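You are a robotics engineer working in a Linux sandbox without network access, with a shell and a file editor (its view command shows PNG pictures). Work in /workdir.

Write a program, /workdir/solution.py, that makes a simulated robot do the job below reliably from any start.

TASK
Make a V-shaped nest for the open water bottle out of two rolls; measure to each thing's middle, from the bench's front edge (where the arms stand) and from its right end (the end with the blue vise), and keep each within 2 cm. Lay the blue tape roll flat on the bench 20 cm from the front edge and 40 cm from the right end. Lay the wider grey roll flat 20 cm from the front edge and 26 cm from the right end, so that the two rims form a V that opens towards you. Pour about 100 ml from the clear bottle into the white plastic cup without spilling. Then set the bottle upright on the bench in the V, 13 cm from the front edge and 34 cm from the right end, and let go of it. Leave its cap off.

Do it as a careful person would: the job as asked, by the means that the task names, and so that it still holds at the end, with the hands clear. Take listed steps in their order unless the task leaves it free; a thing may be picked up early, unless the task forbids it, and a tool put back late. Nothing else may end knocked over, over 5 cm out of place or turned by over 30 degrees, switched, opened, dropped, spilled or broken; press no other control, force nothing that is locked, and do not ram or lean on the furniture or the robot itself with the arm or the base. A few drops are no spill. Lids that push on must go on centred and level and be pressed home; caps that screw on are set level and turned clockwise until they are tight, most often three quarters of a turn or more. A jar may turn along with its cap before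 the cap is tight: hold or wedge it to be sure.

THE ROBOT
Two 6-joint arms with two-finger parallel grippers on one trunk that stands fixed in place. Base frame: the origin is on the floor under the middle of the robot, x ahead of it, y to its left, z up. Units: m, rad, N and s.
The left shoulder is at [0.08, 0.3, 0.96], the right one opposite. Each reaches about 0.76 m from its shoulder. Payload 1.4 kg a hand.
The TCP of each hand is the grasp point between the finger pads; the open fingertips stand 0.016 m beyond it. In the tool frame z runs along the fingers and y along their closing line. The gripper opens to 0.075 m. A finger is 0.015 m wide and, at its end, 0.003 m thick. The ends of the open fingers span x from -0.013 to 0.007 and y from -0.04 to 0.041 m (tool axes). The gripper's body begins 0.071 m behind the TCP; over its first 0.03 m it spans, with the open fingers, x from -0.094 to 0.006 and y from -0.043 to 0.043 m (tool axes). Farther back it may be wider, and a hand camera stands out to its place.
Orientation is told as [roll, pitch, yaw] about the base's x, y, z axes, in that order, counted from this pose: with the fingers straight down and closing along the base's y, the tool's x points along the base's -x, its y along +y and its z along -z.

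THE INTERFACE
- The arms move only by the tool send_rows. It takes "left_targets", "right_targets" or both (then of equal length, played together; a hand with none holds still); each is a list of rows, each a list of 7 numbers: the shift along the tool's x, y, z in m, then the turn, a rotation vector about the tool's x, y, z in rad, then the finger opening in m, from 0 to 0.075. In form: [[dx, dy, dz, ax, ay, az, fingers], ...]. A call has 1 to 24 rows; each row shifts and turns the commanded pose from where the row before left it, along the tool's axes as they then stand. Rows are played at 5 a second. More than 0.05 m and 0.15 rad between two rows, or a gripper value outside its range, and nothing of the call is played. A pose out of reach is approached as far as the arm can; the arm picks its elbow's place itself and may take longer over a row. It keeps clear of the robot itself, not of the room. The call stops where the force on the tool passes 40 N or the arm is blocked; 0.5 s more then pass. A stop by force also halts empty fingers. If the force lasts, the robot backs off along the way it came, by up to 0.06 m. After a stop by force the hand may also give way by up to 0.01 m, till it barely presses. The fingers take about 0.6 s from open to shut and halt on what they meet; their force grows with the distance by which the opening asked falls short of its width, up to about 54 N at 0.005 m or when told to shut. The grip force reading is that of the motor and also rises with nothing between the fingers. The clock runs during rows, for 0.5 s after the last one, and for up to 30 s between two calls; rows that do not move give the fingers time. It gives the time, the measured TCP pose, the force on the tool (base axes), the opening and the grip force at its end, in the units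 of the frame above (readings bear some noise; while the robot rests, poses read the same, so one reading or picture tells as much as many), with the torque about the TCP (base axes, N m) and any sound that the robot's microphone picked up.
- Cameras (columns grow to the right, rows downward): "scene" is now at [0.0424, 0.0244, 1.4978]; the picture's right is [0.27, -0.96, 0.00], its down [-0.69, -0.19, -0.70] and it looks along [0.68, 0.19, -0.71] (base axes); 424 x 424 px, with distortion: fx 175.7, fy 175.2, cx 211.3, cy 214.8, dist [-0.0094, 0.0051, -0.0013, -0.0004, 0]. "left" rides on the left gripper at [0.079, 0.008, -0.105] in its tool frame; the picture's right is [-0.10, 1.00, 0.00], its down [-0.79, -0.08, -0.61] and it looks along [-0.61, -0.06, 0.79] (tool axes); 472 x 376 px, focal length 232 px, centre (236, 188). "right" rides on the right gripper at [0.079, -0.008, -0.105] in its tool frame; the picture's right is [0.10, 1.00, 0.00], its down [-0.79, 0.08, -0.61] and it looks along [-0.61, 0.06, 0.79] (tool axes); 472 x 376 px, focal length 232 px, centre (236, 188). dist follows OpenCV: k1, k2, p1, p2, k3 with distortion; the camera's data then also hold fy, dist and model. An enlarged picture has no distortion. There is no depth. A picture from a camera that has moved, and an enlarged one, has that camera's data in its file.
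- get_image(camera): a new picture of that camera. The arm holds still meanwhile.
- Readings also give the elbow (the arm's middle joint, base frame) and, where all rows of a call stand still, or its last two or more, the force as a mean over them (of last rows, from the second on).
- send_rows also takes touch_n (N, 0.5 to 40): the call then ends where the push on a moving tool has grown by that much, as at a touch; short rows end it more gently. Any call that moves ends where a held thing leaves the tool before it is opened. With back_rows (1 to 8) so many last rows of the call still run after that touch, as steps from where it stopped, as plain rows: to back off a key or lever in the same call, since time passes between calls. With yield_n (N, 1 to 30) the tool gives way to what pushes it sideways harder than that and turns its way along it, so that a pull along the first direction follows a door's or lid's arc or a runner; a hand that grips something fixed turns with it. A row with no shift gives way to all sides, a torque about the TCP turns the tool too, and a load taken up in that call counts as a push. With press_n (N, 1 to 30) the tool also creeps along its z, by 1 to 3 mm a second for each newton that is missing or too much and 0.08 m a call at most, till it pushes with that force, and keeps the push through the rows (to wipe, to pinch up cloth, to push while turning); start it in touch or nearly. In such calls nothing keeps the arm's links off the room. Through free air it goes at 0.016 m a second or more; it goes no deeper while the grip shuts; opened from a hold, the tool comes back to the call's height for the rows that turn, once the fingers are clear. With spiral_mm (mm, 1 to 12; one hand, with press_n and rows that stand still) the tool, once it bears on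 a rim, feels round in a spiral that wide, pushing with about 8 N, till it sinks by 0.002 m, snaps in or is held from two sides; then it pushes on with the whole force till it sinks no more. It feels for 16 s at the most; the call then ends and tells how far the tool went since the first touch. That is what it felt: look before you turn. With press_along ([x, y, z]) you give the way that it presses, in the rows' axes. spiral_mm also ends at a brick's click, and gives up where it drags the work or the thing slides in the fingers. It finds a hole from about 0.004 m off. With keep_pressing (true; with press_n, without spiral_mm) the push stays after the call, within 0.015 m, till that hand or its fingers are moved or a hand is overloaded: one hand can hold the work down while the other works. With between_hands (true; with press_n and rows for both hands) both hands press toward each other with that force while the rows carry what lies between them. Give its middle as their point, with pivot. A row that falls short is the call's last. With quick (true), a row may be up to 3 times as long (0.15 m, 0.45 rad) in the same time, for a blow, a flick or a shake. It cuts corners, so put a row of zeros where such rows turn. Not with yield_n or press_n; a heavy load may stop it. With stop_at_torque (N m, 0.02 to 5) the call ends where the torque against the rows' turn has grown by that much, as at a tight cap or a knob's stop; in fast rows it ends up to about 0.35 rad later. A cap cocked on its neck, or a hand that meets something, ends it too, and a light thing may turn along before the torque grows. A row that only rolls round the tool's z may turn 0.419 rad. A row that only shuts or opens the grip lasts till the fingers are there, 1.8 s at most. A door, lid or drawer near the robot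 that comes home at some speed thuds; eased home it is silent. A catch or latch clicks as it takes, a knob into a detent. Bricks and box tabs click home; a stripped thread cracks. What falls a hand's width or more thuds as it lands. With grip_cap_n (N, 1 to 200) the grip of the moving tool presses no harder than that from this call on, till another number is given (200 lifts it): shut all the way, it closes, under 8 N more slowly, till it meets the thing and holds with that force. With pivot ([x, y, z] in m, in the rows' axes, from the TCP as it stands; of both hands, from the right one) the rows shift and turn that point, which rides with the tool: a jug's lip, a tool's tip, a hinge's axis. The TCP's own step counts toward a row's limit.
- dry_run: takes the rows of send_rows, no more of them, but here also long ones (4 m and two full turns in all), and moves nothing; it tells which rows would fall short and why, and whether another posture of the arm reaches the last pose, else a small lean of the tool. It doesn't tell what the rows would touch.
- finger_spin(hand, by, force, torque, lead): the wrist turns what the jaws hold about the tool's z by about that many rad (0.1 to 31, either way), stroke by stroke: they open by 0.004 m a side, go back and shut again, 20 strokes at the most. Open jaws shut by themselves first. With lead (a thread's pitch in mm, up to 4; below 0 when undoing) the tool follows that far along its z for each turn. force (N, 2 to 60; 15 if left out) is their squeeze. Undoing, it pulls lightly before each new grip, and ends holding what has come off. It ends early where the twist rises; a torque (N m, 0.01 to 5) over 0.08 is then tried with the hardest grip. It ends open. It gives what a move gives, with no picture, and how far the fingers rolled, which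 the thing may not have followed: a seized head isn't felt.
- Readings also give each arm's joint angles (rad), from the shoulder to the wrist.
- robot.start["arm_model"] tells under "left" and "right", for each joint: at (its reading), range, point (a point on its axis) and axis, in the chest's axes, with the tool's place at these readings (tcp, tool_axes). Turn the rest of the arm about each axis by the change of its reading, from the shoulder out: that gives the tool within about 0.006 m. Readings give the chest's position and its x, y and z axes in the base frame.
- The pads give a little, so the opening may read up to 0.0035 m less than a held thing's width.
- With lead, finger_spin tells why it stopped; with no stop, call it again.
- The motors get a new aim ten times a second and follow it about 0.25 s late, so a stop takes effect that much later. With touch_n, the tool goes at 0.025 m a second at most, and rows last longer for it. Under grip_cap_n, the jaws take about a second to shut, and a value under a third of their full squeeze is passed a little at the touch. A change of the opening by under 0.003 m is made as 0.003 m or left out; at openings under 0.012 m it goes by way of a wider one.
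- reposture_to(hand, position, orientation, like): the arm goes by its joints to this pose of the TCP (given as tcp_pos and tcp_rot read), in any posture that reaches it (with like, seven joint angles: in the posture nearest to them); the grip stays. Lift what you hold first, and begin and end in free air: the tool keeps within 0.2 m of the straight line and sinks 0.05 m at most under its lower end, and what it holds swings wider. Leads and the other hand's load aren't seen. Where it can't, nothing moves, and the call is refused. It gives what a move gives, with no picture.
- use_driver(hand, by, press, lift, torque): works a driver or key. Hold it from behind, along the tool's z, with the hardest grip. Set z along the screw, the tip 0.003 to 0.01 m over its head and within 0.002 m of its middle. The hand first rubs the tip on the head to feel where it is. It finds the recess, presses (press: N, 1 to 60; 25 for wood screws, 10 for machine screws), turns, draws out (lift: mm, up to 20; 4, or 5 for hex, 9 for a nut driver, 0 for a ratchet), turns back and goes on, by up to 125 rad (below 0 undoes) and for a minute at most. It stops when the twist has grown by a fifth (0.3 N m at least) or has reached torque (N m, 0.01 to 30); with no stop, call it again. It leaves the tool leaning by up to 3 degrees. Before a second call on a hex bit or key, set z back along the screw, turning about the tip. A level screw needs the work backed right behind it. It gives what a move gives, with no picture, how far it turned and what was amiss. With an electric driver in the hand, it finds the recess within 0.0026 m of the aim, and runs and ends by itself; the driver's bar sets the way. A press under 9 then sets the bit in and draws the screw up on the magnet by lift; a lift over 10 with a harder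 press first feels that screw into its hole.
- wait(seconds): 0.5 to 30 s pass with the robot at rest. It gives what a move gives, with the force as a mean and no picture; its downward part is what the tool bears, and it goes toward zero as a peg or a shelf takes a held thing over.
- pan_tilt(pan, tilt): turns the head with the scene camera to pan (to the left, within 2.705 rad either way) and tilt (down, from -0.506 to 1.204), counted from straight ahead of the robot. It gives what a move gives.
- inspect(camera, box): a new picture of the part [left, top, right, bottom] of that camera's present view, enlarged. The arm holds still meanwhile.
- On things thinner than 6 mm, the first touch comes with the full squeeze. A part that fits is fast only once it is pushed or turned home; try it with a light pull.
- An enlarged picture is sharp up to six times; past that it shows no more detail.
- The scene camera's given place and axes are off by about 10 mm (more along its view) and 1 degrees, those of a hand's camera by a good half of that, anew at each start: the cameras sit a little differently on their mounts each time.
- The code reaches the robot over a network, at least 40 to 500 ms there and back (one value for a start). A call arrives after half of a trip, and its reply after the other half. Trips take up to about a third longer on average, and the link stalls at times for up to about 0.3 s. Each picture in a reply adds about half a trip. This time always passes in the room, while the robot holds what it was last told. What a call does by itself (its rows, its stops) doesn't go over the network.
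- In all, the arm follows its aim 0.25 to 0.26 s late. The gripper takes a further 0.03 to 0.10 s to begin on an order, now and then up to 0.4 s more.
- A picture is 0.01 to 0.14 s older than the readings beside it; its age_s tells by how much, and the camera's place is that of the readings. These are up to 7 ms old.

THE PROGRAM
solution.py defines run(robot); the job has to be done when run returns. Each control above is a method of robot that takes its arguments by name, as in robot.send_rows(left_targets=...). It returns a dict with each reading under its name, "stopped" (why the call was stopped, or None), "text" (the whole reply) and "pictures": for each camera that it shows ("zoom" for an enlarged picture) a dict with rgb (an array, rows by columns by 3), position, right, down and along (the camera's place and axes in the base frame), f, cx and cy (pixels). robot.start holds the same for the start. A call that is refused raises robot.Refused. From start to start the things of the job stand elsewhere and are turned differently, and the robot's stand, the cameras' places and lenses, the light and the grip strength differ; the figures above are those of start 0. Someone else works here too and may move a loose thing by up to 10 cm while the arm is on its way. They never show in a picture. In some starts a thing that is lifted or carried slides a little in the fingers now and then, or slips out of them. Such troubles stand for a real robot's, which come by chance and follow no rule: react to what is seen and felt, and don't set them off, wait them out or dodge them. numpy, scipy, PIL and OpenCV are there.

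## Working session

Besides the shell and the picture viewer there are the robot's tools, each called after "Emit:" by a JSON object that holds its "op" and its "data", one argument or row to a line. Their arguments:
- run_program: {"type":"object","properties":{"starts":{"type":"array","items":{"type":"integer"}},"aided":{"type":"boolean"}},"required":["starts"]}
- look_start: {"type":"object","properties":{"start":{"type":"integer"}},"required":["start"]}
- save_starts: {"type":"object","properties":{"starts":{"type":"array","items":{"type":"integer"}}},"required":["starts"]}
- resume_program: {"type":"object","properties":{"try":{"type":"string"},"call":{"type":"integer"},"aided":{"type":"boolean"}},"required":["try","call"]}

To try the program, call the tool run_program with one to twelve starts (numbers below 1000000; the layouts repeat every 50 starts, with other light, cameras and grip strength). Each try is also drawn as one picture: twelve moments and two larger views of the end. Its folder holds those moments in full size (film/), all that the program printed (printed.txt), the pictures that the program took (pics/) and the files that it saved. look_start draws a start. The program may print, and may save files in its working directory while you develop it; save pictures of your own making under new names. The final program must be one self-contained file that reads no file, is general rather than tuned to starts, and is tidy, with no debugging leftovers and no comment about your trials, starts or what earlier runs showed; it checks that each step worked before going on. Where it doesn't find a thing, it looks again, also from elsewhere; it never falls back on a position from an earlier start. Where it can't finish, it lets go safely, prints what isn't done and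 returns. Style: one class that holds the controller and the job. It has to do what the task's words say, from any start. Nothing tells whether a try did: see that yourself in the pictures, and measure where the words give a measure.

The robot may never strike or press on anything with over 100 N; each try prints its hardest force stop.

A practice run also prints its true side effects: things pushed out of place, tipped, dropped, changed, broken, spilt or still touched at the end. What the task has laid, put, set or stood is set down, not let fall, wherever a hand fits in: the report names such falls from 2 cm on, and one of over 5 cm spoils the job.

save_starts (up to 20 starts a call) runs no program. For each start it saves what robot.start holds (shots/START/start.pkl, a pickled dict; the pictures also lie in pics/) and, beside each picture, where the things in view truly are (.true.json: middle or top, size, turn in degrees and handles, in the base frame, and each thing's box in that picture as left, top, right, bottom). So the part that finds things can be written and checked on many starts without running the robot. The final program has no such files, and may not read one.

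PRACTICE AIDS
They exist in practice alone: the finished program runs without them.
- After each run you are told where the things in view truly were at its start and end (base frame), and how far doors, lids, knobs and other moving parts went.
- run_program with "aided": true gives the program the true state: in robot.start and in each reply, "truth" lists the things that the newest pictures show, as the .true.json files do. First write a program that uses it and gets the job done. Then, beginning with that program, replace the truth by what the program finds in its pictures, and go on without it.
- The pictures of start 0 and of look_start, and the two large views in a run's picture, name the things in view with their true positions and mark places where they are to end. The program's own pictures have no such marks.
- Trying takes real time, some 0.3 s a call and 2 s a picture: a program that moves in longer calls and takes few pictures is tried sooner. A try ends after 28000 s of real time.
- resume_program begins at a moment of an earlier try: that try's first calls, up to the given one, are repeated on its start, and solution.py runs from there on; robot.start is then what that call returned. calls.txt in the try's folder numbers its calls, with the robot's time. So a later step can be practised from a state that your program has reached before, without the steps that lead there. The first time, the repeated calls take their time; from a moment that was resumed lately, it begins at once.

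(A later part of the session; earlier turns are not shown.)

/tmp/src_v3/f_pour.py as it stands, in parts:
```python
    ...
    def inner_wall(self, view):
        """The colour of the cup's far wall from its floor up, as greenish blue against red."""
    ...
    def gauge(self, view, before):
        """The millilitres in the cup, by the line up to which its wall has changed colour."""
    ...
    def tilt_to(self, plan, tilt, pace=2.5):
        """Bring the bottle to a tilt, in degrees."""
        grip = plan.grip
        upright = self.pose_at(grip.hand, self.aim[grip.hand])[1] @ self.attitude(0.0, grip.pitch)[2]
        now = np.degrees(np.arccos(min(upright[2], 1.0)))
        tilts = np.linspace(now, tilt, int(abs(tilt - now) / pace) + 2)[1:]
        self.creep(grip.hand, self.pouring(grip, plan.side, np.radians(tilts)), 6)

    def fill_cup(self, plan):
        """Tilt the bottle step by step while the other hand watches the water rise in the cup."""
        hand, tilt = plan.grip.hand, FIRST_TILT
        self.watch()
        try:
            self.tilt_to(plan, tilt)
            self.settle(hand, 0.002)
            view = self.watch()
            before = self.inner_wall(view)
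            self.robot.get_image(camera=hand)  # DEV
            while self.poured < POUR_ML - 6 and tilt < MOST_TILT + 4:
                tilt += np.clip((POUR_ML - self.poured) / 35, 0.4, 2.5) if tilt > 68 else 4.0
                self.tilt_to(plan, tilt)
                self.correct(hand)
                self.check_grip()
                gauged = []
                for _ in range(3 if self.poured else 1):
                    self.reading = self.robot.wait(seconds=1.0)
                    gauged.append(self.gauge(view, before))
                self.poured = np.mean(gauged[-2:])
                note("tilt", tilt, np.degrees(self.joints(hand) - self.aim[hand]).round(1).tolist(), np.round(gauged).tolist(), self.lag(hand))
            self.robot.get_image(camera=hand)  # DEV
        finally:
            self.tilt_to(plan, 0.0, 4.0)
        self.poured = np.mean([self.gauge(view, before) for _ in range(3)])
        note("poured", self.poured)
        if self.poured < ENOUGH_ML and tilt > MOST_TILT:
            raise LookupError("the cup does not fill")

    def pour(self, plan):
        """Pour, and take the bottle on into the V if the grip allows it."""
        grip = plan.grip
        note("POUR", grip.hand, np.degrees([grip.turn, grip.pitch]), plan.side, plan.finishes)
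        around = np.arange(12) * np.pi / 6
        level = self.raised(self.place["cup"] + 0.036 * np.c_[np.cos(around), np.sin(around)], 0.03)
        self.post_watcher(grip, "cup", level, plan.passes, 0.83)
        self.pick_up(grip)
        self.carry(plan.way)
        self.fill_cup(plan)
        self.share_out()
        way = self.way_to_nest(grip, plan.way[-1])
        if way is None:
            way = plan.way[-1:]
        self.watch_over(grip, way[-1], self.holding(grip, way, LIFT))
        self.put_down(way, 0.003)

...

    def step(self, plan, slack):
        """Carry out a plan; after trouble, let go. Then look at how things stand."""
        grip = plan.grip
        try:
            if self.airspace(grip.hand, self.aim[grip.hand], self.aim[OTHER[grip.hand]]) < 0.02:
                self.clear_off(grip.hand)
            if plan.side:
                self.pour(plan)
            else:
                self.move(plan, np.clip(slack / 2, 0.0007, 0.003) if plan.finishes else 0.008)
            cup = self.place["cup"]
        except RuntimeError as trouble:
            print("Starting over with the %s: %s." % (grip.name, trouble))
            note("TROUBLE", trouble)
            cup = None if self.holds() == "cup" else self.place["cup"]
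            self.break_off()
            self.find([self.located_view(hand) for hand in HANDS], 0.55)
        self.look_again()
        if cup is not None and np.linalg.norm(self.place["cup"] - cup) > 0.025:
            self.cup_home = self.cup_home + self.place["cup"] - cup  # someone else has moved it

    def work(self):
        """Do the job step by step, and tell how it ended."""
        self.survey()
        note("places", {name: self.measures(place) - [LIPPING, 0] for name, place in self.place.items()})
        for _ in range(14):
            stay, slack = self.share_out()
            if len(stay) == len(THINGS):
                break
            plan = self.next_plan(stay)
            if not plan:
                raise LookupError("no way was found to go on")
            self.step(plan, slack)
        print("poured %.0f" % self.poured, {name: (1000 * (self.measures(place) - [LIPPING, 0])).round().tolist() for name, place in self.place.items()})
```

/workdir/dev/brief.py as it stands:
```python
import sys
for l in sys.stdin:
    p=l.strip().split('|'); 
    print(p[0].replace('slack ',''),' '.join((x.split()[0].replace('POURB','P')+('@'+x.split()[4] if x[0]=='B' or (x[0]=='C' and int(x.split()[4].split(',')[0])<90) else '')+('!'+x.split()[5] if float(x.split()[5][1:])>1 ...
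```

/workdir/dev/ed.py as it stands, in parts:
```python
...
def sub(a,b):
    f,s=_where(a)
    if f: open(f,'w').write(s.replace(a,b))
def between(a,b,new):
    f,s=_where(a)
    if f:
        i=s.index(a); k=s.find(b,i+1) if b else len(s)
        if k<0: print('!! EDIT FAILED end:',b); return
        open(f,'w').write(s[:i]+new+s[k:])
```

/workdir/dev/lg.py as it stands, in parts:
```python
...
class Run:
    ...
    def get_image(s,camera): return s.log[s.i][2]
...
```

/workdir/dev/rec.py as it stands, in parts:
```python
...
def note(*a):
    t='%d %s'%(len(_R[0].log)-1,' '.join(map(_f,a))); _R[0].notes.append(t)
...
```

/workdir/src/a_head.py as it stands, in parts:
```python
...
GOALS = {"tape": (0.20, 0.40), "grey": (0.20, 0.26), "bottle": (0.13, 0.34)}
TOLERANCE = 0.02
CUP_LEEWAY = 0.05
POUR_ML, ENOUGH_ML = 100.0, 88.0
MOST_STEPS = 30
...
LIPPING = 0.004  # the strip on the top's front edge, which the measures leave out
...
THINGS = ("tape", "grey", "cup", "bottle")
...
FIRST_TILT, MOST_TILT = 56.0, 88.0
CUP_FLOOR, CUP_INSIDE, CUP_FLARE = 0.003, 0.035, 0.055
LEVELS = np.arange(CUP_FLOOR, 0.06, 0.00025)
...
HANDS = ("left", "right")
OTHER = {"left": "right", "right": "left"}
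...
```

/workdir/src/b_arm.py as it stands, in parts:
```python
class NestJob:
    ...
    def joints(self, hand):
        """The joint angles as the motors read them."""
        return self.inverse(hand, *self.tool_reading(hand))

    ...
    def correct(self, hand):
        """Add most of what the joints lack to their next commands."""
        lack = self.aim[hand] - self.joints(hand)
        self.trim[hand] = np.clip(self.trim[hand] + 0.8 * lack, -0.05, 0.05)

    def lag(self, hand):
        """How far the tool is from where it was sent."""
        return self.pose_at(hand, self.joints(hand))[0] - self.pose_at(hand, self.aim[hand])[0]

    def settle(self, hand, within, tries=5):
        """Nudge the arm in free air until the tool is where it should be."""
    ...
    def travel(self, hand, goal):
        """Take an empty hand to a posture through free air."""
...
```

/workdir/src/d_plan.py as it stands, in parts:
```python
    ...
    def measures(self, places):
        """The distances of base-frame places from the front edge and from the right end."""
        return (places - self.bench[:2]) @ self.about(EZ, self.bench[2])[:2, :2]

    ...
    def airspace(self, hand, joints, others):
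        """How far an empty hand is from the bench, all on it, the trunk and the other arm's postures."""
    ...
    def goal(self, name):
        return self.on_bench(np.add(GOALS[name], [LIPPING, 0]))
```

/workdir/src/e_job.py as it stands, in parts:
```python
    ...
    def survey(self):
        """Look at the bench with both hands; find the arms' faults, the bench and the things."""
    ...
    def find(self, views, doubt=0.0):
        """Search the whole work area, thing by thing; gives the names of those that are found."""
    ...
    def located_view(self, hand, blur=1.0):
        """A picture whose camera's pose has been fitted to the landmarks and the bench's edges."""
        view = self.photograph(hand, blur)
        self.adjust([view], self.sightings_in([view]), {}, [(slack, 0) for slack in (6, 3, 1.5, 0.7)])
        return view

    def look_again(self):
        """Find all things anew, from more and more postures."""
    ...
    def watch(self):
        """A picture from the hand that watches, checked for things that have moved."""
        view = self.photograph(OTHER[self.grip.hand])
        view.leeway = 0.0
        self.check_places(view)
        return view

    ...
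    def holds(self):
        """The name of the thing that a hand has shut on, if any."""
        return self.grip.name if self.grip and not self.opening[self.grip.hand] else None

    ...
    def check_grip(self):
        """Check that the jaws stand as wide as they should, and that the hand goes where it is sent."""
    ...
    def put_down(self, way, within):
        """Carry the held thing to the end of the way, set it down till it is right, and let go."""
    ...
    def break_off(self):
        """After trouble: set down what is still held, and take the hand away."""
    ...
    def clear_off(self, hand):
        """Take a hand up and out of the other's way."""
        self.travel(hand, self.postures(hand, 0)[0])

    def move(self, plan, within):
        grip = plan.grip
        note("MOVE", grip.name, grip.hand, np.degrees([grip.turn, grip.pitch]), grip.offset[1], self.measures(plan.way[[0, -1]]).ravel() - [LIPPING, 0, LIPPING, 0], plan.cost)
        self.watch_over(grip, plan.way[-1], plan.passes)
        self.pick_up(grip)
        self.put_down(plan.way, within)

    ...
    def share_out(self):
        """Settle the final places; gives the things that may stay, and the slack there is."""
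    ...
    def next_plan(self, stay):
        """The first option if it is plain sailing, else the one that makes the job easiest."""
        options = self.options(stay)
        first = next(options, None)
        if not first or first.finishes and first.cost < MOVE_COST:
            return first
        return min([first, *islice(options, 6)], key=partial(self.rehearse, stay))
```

```bash
cd /workdir && cat src/e_job.py
```

```text
    # ------------------------------------------------------------------ looking

    def survey(self):
        """Look at the bench with both hands; find the arms' faults, the bench and the things."""
        for height, pitch in ((0.93, 0.25), (1.12, 0.6)):
            self.play({hand: self.line(hand, [0.27, BASE[hand][1], height], self.attitude(0.0, pitch), 0.03)
                       for hand in HANDS}, rest=0)
        views = []
        for index in range(len(SURVEY)):
            self.opening = dict.fromkeys(HANDS, OPEN if index < 3 else 0.0)
            self.play({hand: self.swing(hand, self.postures(hand, 0)[index], 0.04) for hand in HANDS}, rest=2)
            views += [self.photograph(hand) for hand in HANDS]
        tips = {hand: self.fingertips(views[first:6:2]) for first, hand in enumerate(HANDS)}
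        sightings = self.track(views)
        self.adjust(views, sightings, {}, [(max(0.7, 20 * 0.55 ** turn), 0) for turn in range(10)], tips)
        self.find_bench(views)
        found = self.find(views[2:])
        misses = self.adjust(views, sightings, dict.fromkeys(found, 0.05),
                             [(0.7, reach) for reach in (6, 5, 4, 3, 3, 2, 2)], tips)
        self.keep_fixed_landmarks(misses)
        self.map_clutter(views)
        self.surveyed = dict(self.fault)
        if len(found) < len(THINGS):
            self.look_again()
            self.map_clutter(views)
        self.cup_home = self.place["cup"]

    def find(self, views, doubt=0.0):
        """Search the whole work area, thing by thing; gives the names of those that are found."""
        known, self.place = self.place, {}
        for name, least in LEAST_FIT.items():
            place = self.search(name, views, self.on_bench((0.2, 0.47)), (0.19, 0.46), 0.007)[0]
            place, score = self.search(name, views, place, 0.012, 0.002)
            note("find", name, len(views), score, self.measures(place) - [LIPPING, 0])
            if score > least + doubt:
                self.place[name] = place
        found, self.place = list(self.place), {**known, **self.place}
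        return found

    def located_view(self, hand, blur=1.0):
        """A picture whose camera's pose has been fitted to the landmarks and the bench's edges."""
        view = self.photograph(hand, blur)
        self.adjust([view], self.sightings_in([view]), {}, [(slack, 0) for slack in (6, 3, 1.5, 0.7)])
        return view

    def look_again(self):
        """Find all things anew, from more and more postures."""
        views, self.fault = [], dict(self.surveyed)
        for indices in ((1, 2, 3), (0, 5), (6, 4)):
            for index, hand in product(indices, HANDS):
                posture = self.postures(hand, 0)[index]
                if self.airspace(hand, posture, self.aim[OTHER[hand]]) > 0.02:
                    self.opening[hand] = 0.0
                    self.travel(hand, posture)
                    views.append(self.located_view(hand))
            found = self.find(views)
            self.adjust(views, self.sightings_in(views), dict.fromkeys(found, 0.01),
                        [(0.7, reach) for reach in (4, 3, 2, 2)])
            if len(found) == len(THINGS):
                note("places", {name: self.measures(place) - [LIPPING, 0] for name, place in self.place.items()})
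                return
        raise LookupError("not found: " + ", ".join(name for name in THINGS if name not in found))

    def shows(self, view, name):
        """Whether enough of a thing should show in a view to go by."""
        return self.agreement(view, *self.outline(name, self.place[name], view.eye, 24), (name,))[1].mean() > 0.35

    def confirm(self, view, name, reach):
        """Where a view shows a thing, which must be within `reach` of where it is expected."""
        place, score = self.search(name, [view], self.place[name], reach, 0.002)
        rival = 0.0 if name == self.holds() else self.search(name, [view], self.place[name], 0.12, 0.004)[1]
        note("confirm", view.hand, name, score, rival, place - self.place[name])
        if score < 0.2 or score < min(rival - 0.15, 0.6):
            raise RuntimeError("the %s is not where it was" % name)
        return place

    def check_places(self, view):
        """Check that the things which show, but for the held one, are in their places; gives them."""
        names = [name for name in THINGS if name != self.holds() and self.shows(view, name)]
        for name in names:
            self.confirm(view, name, 0.014)
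        return names

    def watch(self):
        """A picture from the hand that watches, checked for things that have moved."""
        view = self.photograph(OTHER[self.grip.hand])
        view.leeway = 0.0
        self.check_places(view)
        return view

    def measure(self, view, name):
        """Fit a thing's place to an enlarged picture from the hand that watches; gives the picture."""
        view.close_ups[name] = self.close_up(view, name)
        self.adjust([view], self.sightings_in([]), {name: 0.01}, [(0.7, reach) for reach in (3, 2, 1.5, 1)])
        note("watch", {name: self.measures(self.place[name]) - [LIPPING, 0]})
        return view.close_ups[name]

    def sight(self, grip, reach):
        """Tell from the hand's own camera just where the hand is against the thing before it."""
        view = self.located_view(grip.hand, 2.5)
        before = self.place[grip.name]
        self.place[grip.name] = self.confirm(view, grip.name, reach)
        self.adjust([view], self.sightings_in([view]), {grip.name: 0.004}, [(0.7, pixels) for pixels in (9, 6, 4, 3, 2)])
        note("sight", grip.name, self.place[grip.name] - before,
             self.pose_at(grip.hand, view.joints + view.play)[0] - self.pose_at(grip.hand, view.joints)[0])
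        self.fault[grip.hand] = self.fault[grip.hand] + np.pad(view.play, (0, 9))

    # ------------------------------------------------------------------ handling

    def holds(self):
        """The name of the thing that a hand has shut on, if any."""
        return self.grip.name if self.grip and not self.opening[self.grip.hand] else None

    def post_watcher(self, grip, name, points, busy, steep=0.6):
        """Bring the other hand to where its camera sees the points, and find just where that is."""
        hand = OTHER[grip.hand]
        self.opening[hand], self.fault[hand] = 0.0, self.surveyed[hand]
        self.travel(hand, self.station(hand, points, name, np.vstack([self.aim[grip.hand], busy]), grip, steep))
        view = self.located_view(hand)
        view.leeway = 2 * PLAY_SPREAD
        self.adjust([view], self.sightings_in([view]), dict.fromkeys(self.check_places(view), 0.0007),
                    [(0.7, reach) for reach in (6, 5, 4, 3, 2, 1.5, 1)])
        note("post", view.eye - self.camera_at(hand, view.joints, self.fault[hand])[0])
        self.fault[hand] = self.fault[hand] + np.pad(view.play, (0, 9))

    def watch_over(self, grip, place, busy):
        """Post the other hand to see the thing as it is set down at a place."""
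        points = self.outline(grip.name, place, BASE[OTHER[grip.hand]] + EZ, 16)[0]
        self.post_watcher(grip, grip.name, points, np.vstack([busy, self.holding(grip, place)]))

    def pick_up(self, grip):
        """Go in stage by stage, with a look at each; shut the jaws and lift."""
        hand, name, hold, place = grip.hand, grip.name, HOLDS[grip.name], self.place[grip.name]
        self.opening[hand] = hold.opening
        self.travel(hand, self.way_in(grip, place, 0))
        self.settle(hand, 0.003)
        self.grip = grip
        self.watch()
        for stage in range(3):
            self.sight(grip, 0.006 if stage else 0.014)
            path = self.way_in(grip, self.place[name], stage + np.linspace(0, 1, 7)[1:])
            self.creep(hand, path, 3 if stage else 6)
            self.settle(hand, *((0.002, 5) if stage < 2 else (0.004, 2)))
        note("arrived", self.lag(hand))
        if np.linalg.norm(self.lag(hand)) > 0.008:
            raise RuntimeError("something is in the fingers' way at the %s" % name)
        self.robot.get_image(camera=hand)  # DEV
        # The place is known better than the arm's pose, so what the sights found is the arm's fault.
        self.fault[hand] = self.fault[hand] + np.pad(place - self.place[name], (12, 1))
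        self.place[name] = place
        self.set_jaws(hand, 0.0, grip_cap_n=hold.force)
        self.check_grip()
        self.robot.get_image(camera=hand)  # DEV
        grip.offset[2] += self.lag(hand)[2]
        self.play({hand: self.holding(grip, place, np.linspace(0, LIFT, 5))}, hold.weight)
        self.settle(hand, 0.004, 3)
        self.check_grip()
        self.robot.get_image(camera=hand)  # DEV

    def check_grip(self):
        """Check that the jaws stand as wide as they should, and that the hand goes where it is sent."""
        hand, name = self.grip.hand, self.grip.name
        note("width", self.reading[hand + "_gripper_width"], self.lag(hand))
        if abs(self.reading[hand + "_gripper_width"] - HOLDS[name].width) > HOLDS[name].give:
            raise RuntimeError("the %s is not in the grip" % name)
        if np.linalg.norm(self.lag(hand)) > 0.018:
            raise RuntimeError("the %s has slid in the grip or is caught" % name)

    def carry(self, way, short=0.0):
        """Carry the held thing along the way, up to `short` before its end; gives where it is then."""
        run = np.cumsum(np.linalg.norm(np.diff(way, axis=0, prepend=way[:1]), axis=1))
        length = max(run[-1] - short, 0.0)
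        left = np.linspace(1, 0, int(length / 0.009) + 3)[1:] ** 1.3
        places = np.transpose([np.interp(length * (1 - left), run, part) for part in way.T])
        for leg in np.array_split(places, len(places) // 10 + 1):
            self.watch()
            self.creep(self.grip.hand, self.holding(self.grip, leg, LIFT))
            self.place[self.grip.name] = leg[-1]
            self.check_grip()
        self.robot.get_image(camera=self.grip.hand)  # DEV
        return places[-1]

    def touch_down(self):
        """Go straight down till the bench bears the held thing, and note the hand's height there."""
        grip = self.grip
        tcp, axes = self.pose_at(grip.hand, self.aim[grip.hand])
        for depth in (0.003, 0.006, 0.009, 0.012):
            bottom = self.raised(tcp[:2], grip.offset[2] - depth)
            self.play({grip.hand: self.line(grip.hand, bottom, axes, 0.0015)}, 0.0)
            if self.lag(grip.hand)[2] > 0.002:
                break
        grip.offset[2] += self.lag(grip.hand)[2] - depth
        note("touch", depth, self.lag(grip.hand))

    def lower(self, spot):
        """Stand the held thing on the bench."""
        grip = self.grip
        self.play({grip.hand: self.holding(grip, spot, [0.012, 0.009])})
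        self.settle(grip.hand, 0.0015, 4)
        self.play({grip.hand: self.holding(grip, spot, [0.006, 0.003, 0.001, 0.0])}, rest=0)
        self.touch_down()

    def put_down(self, way, within):
        """Carry the held thing to the end of the way, set it down till it is right, and let go."""
        grip, name, goal = self.grip, self.grip.name, way[-1]
        spot = self.carry(way, max(0.0, 0.008 - self.elbow_room(name, goal)))
        again = np.linalg.norm(goal - way[0]) < 0.02
        misjudged = self.misjudged.get((name, grip.hand), 0.0) if again else 0.0
        for tries_left in reversed(range(5)):
            self.lower(spot)
            view = self.watch()
            self.place[name] = self.confirm(view, name, 0.024)
            self.measure(view, name)
            miss, lag = goal - self.place[name] + misjudged, self.lag(grip.hand)[:2]
            note("miss", miss, lag, within)
            if np.linalg.norm(miss) < within or not tries_left:
                break
            self.play({grip.hand: self.holding(grip, spot, [0.0, 0.005, 0.01])}, HOLDS[name].weight)
            spot, self.place[name] = spot + miss + 0.3 * lag, goal
        self.let_go()

    def let_go(self):
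        """Stop pressing, open the jaws and draw the hand out by its way in."""
        hand, hold = self.grip.hand, HOLDS[self.grip.name]
        self.take_over(hand)
        self.play({hand: self.aim[hand]})
        self.set_jaws(hand, hold.opening)
        tcp, axes = self.pose_at(hand, self.aim[hand])
        ahead = np.cross(axes[:, 1], EZ)
        for (back, lift), stride in zip(hold.way[1::-1], (2, 8)):
            self.creep(hand, self.line(hand, tcp - back * ahead + lift * EZ, axes, 0.009), stride)
        self.grip = None

    def break_off(self):
        """After trouble: set down what is still held, and take the hand away."""
        if self.holds():
            width = self.reading[self.grip.hand + "_gripper_width"]
            if width > max(HOLDS[self.grip.name].width - 0.01, 0.002):
                with suppress(RuntimeError):
                    self.touch_down()
        for _ in range(3):
            if self.grip:
                with suppress(RuntimeError):
                    self.let_go()
        self.grip = None

    def clear_off(self, hand):
        """Take a hand up and out of the other's way."""
        self.travel(hand, self.postures(hand, 0)[0])

    def move(self, plan, within):
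        grip = plan.grip
        note("MOVE", grip.name, grip.hand, np.degrees([grip.turn, grip.pitch]), grip.offset[1], self.measures(plan.way[[0, -1]]).ravel() - [LIPPING, 0, LIPPING, 0], plan.cost)
        self.watch_over(grip, plan.way[-1], plan.passes)
        self.pick_up(grip)
        self.put_down(plan.way, within)

    # ------------------------------------------------------------------ the job

    def share_out(self):
        """Settle the final places; gives the things that may stay, and the slack there is."""
        self.final, slack = self.arrange(())
        if slack < -0.001:
            self.cup_leeway += 0.02
            return self.share_out()
        stay = []
        for name in THINGS if self.poured > ENOUGH_ML else THINGS[:3]:
            final, left = self.arrange([*stay, name])
            if name == "cup" and "tape" not in stay:
                needed = min(0.006, slack - 0.001)
            else:
                needed = min(0.001 if name in self.done else 0.004, slack / 3)
            if left > needed:
                self.final = final
                stay.append(name)
        self.done = stay
        return stay, slack

    def with_way_made(self, planner, blockers):
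        """The plan itself, and then plans that take something out of its way."""
        for count in range(len(blockers) + 1):
            for but in combinations(blockers, count):
                plan = planner(but)
                if plan and not but:
                    yield plan
                for blocker in but if plan else ():
                    yield from islice(self.parkings(blocker, plan), 4)

    def with_cup_placed(self, planner, *arguments):
        """What a planner would give if the cup stood in its final place."""
        now, self.place["cup"] = self.place["cup"], self.final["cup"]
        plan = planner(*arguments)
        self.place["cup"] = now
        return plan

    def options(self, stay):
        """Plans for the task's next step, or that make way for it; the likeliest come first."""
        def bring(name):
            blockers = [other for other in ("bottle", "cup", "grey")
                        if other != name and (other == "cup" or other not in stay)]
            if name not in stay:
                yield from self.with_way_made(partial(self.plan_carry, name, self.final[name]), blockers)

        if "tape" not in stay:
            lay_tape = partial(self.plan_carry, "tape", self.final["tape"], ("bottle",))
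            if not lay_tape() and self.with_cup_placed(lay_tape):
                yield from islice(bring("cup"), 4)
            yield from bring("tape")
        elif "grey" not in stay:
            yield from bring("grey")
        elif self.poured > ENOUGH_ML:
            yield from bring("bottle")
        else:
            if getattr(self.with_cup_placed(self.plan_pour), "finishes", False):
                yield from islice(bring("cup"), 4)
            yield from filter(None, [self.plan_pour()])
        yield from bring("cup")

    def rehearse(self, stay, plan):
        """The cost of a plan and of the rest of the job after it, worked out in the mind."""
        before, stay, cost = (dict(self.place), self.poured), set(stay), 0.0
        for _ in range(8):
            name = plan.grip.name
            self.place[name] = self.final[name] if plan.finishes else plan.way[-1]
            self.poured = POUR_ML if plan.side else self.poured
            stay = stay | {name} if plan.finishes else stay - {name}
            cost += MOVE_COST + plan.cost
            plan = next(self.options(stay), None)
            if not plan:
                break
        self.place, self.poured = before
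        return cost + 100 * (len(THINGS) - len(stay))

    def next_plan(self, stay):
        """The first option if it is plain sailing, else the one that makes the job easiest."""
        options = self.options(stay)
        first = next(options, None)
        if not first or first.finishes and first.cost < MOVE_COST:
            return first
        return min([first, *islice(options, 6)], key=partial(self.rehearse, stay))
```

```bash
cd /workdir && cat > /tmp/e1.py <<'EOF'
from ed import *
between('    def fill_cup(self, plan):', '    def pour(self, plan):', '''    def let_run(self, view, before):
        """Wait till the water in the cup has stopped rising, or is enough."""
        for _ in range(6):
            self.reading = self.robot.wait(seconds=1.5)
            earlier, self.poured = self.poured, self.gauge(view, before)
            if abs(self.poured - earlier) < 2 or self.poured > POUR_ML:
                break

    def fill_cup(self, plan):
        """Tilt the bottle step by step while the other hand watches the water rise in the cup."""
        hand, tilt = plan.grip.hand, FIRST_TILT
        self.watch()
        try:
            self.tilt_to(plan, tilt)
            self.settle(hand, 0.002)
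            view = self.watch()
            before = self.inner_wall(view)
            self.robot.get_image(camera=hand)  # DEV
            while self.poured < POUR_ML - 6 and tilt < MOST_TILT + 4:
                if self.poured:
                    tilt += np.clip((POUR_ML - self.poured) / 40, 0.3, 1.2)
                else:
                    tilt += 2.0 if tilt > 66 else 4.0
                self.tilt_to(plan, tilt)
                self.correct(hand)
                self.check_grip()
                self.let_run(view, before)
                note("tilt", tilt, np.degrees(self.joints(hand) - self.aim[hand]).round(1).tolist(), self.poured, self.lag(hand))
        finally:
            self.tilt_to(plan, 0.0, 4.0)
        self.poured = np.mean([self.gauge(view, before) for _ in range(3)])
        note("poured", self.poured)
        if self.poured < ENOUGH_ML and tilt > MOST_TILT:
            raise LookupError("the cup does not fill")

''')
sub('self.put_down(way, 0.003)','self.put_down(way, 0.005)')
sub('CUP_FLOOR, CUP_INSIDE, CUP_FLARE = 0.003,','CUP_FLOOR, CUP_INSIDE, CUP_FLARE = 0.004,')
sub('''                    self.opening[hand] = 0.0
                    self.travel(hand, posture)
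                    views.append(self.located_view(hand))
            found = self.find(views)
''','''                    self.opening[hand] = 0.0
                    with suppress(RuntimeError):
                        self.travel(hand, posture)
                    views.append(self.located_view(hand))
            found = self.find(views)
''')
s=open('src/f_pour.py').read()
i=s.index('    def step(self, plan, slack):')
s=s[:i]+'''    def step(self, plan, slack):
        """Carry out a plan, or let go after trouble. Then look at how things stand."""
        grip, went_well = plan.grip, False
        try:
            if self.airspace(grip.hand, self.aim[grip.hand], self.aim[OTHER[grip.hand]]) < 0.02:
                self.clear_off(grip.hand)
            if plan.side:
                self.pour(plan)
            else:
                self.move(plan, np.clip(slack / 2, 0.001, 0.005) if plan.finishes else 0.008)
            judged, went_well = dict(self.place), True
        except RuntimeError as trouble:
            print("Starting over with the %s: %s." % (grip.name, trouble))
            note("TROUBLE", trouble)
            self.mishaps.update(grip.kinds)
            judged = {name: place for name, place in self.place.items() if name != self.holds()}
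            self.break_off()
            self.find([self.located_view(hand) for hand in HANDS], 0.15)
        self.look_again()
        shift = {name: self.place[name] - place for name, place in judged.items()}
        if went_well and np.linalg.norm(shift[grip.name]) < 0.012:
            self.misjudged[grip.name, grip.hand] = -shift[grip.name]
        if np.linalg.norm(shift.get("cup", 0.0)) > 0.025:  # someone else has moved it
            self.cup_home = self.cup_home + shift["cup"]

    def report(self):
        """Print where the things stand, and what is not done."""
        print("Poured about %.0f ml." % self.poured)
        undone = [] if self.poured > ENOUGH_ML else ["the pouring"]
        for name in GOALS:
            miss = np.linalg.norm(self.place.get(name, np.inf) - self.goal(name))
            print("The %s is %.0f mm from its mark." % (name, 1000 * miss))
            if miss > TOLERANCE or name == "bottle" and undone:
                undone.append("placing the " + name)
        if self.cup_home is not None and np.linalg.norm(self.place["cup"] - self.cup_home) > CUP_LEEWAY:
            undone.append("leaving the cup near its place")
        print("Not done: %s." % ", ".join(undone) if undone else "The job is done.")

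    def work(self):
        """Do the job step by step, and tell how it ended."""
        try:
            self.survey()
            note("places", {name: self.measures(place) - [LIPPING, 0] for name, place in self.place.items()})
            for _ in range(MOST_STEPS):
                stay, slack = self.share_out()
                if len(stay) == len(THINGS):
                    break
                plan = self.next_plan(stay)
                if not plan:
                    raise LookupError("no way was found to go on")
                self.step(plan, slack)
        except (RuntimeError, LookupError, self.robot.Refused) as trouble:
            print("Giving up: %s." % trouble)
            import traceback; print(''.join(traceback.format_exc().splitlines(True)[-7:]))  # DEV
            with suppress(self.robot.Refused):
                self.break_off()
        self.report()
'''
open('src/f_pour.py','w').write(s)
EOF
PYTHONPATH=dev:$PYTHONPATH python /tmp/e1.py && sh dev/build.sh && python -c "import solution" && cat dev/sim.py dev/ed.py
```

```text
1558 solution.py
# offline plan check on true layouts
from off import *
S.note=lambda *a:None
def make(s):
    d,V,sg,tips=pickle.load(open('dev/e100.pkl','rb')); r=Fake('runs/010_start100'); j=S.NestJob(r); T=truth(s); j.landmarks=d['landmarks']
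    j.bench=np.append(T.pop('corner')-[.004,0],0); j.place={n:T[n]+[.0023*(n=='cup'),0] for n in S.THINGS}; j.cup_home=j.place['cup']
    m=np.stack(np.indices(S.MAP_SHAPE),-1)*S.MAP_STEP; occ=np.zeros(S.MAP_SHAPE,bool)
    for u0,u1,v0,v1 in((.275,.5,.68,1),(.09,.175,.79,1),(.2,.28,.72,.80),(.26,.36,0,.17),(.42,.5,.34,.52)): occ|=(m[...,0]>=u0)&(m[...,0]<=u1)&(m[...,1]>=v0)&(m[...,1]<=v1)
    for n in S.THINGS: occ&=np.linalg.norm(j.on_bench(m)-j.place[n],axis=-1)>S.RADIUS[n]+.025
    j.clutter=S.ndimage.distance_transform_edt(~occ)*S.MAP_STEP
    return j
def run(s):
    j=make(s); t=time.time(); o=[]
    for it in range(10):
        stay,slack=j.share_out()
        if it==0: o.append('slack %.1f'%(slack*1e3))
        if len(stay)==4: break
        p=j.next_plan(stay)
        if not p: o.append('FAIL '+str(stay)); break
        g=p.grip; pour=bool(p.side)
        o.append('%s%s%s t%d p%d s%d %s c%.1f'%('POUR'*pour,g.name[0].upper(),g.hand[0],round(np.degrees(g.turn)),round(np.degrees(g.pitch)),p.side if pour else np.sign(g.offset[1]),'%d,%d'%tuple(j.measures(p.way[-1])*1e3-[4,0]),p.cost))
        j.place[g.name]=p.way[-1]
        if pour:
            j.poured=100; j.share_out()
            way=j.carry_way(g,p.way[-1],j.final['bottle'])[0]
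            if way is not None and np.isfinite(j.strain(g,j.way_in(g,way[-1]),S.OPEN,()).max()): j.place['bottle']=way[-1]; o.append('ok')
    return '%d (%.0fs) '%(s,time.time()-t)+'|'.join(o)
if __name__=='__main__':
    from multiprocessing import Pool
    with Pool(2) as P:
        for l in P.imap(run,[int(a) for a in sys.argv[1:]] or range(50)): print(l,flush=True)
import glob
A,B,C,D,E,F=['/workdir/src/'+n for n in ('a_head.py','b_arm.py','c_see.py','d_plan.py','e_job.py','f_pour.py')]
def _where(a):
    hits=[(f,open(f).read()) for f in sorted(glob.glob('/workdir/src/*.py'))]; hits=[(f,s) for f,s in hits for _ in range(s.count(a))]
    if len(hits)!=1: print('!! EDIT FAILED',len(hits),'hits:',a[:90]); return None,None
    return hits[0]
def sub(a,b):
    f,s=_where(a)
    if f: open(f,'w').write(s.replace(a,b))
def between(a,b,new):
    f,s=_where(a)
    if f:
        i=s.index(a); k=s.find(b,i+1) if b else len(s)
        if k<0: print('!! EDIT FAILED end:',b); return
        open(f,'w').write(s[:i]+new+s[k:])
```

```bash
cd /workdir && export PYTHONPATH=dev:$PYTHONPATH OMP_NUM_THREADS=1 OPENBLAS_NUM_THREADS=1; timeout 500 python dev/sim.py 0 8 9 11 30 40 1 2 12 13 | python dev/brief.py; cp -r src /tmp/src_v4
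```

```text
0 (18s) 0.8 Bl@306,550 Cl Tl Gr Pl
8 (12s) 13.0 Bl@66,730 Tl Gr Pl
9 (29s) 13.1 Bl@165,730 Cl@66,690 Tl Gr Cl Pl
11 (25s) 2.7 Cl@45,770 Tl Gr Cl Pl
30 (22s) 2.5 Bl@186,650 Cl!c1.9 Tl Gr Pl
40 (46s) 12.8 Bl@45,890 Cl Tl!c1.8 Gr Cl Pl
1 (9s) 12.9 Bl@146,750 Tl Gr Pl
2 (18s) 12.9 Bl@165,730 Tl!c1.8 Gr Pl
12 (13s) 12.7 Cl Bl@66,710 Tl Gr Pl
13 (12s) 5.6 Cl Bl@45,250 Tl Gr Pl
```

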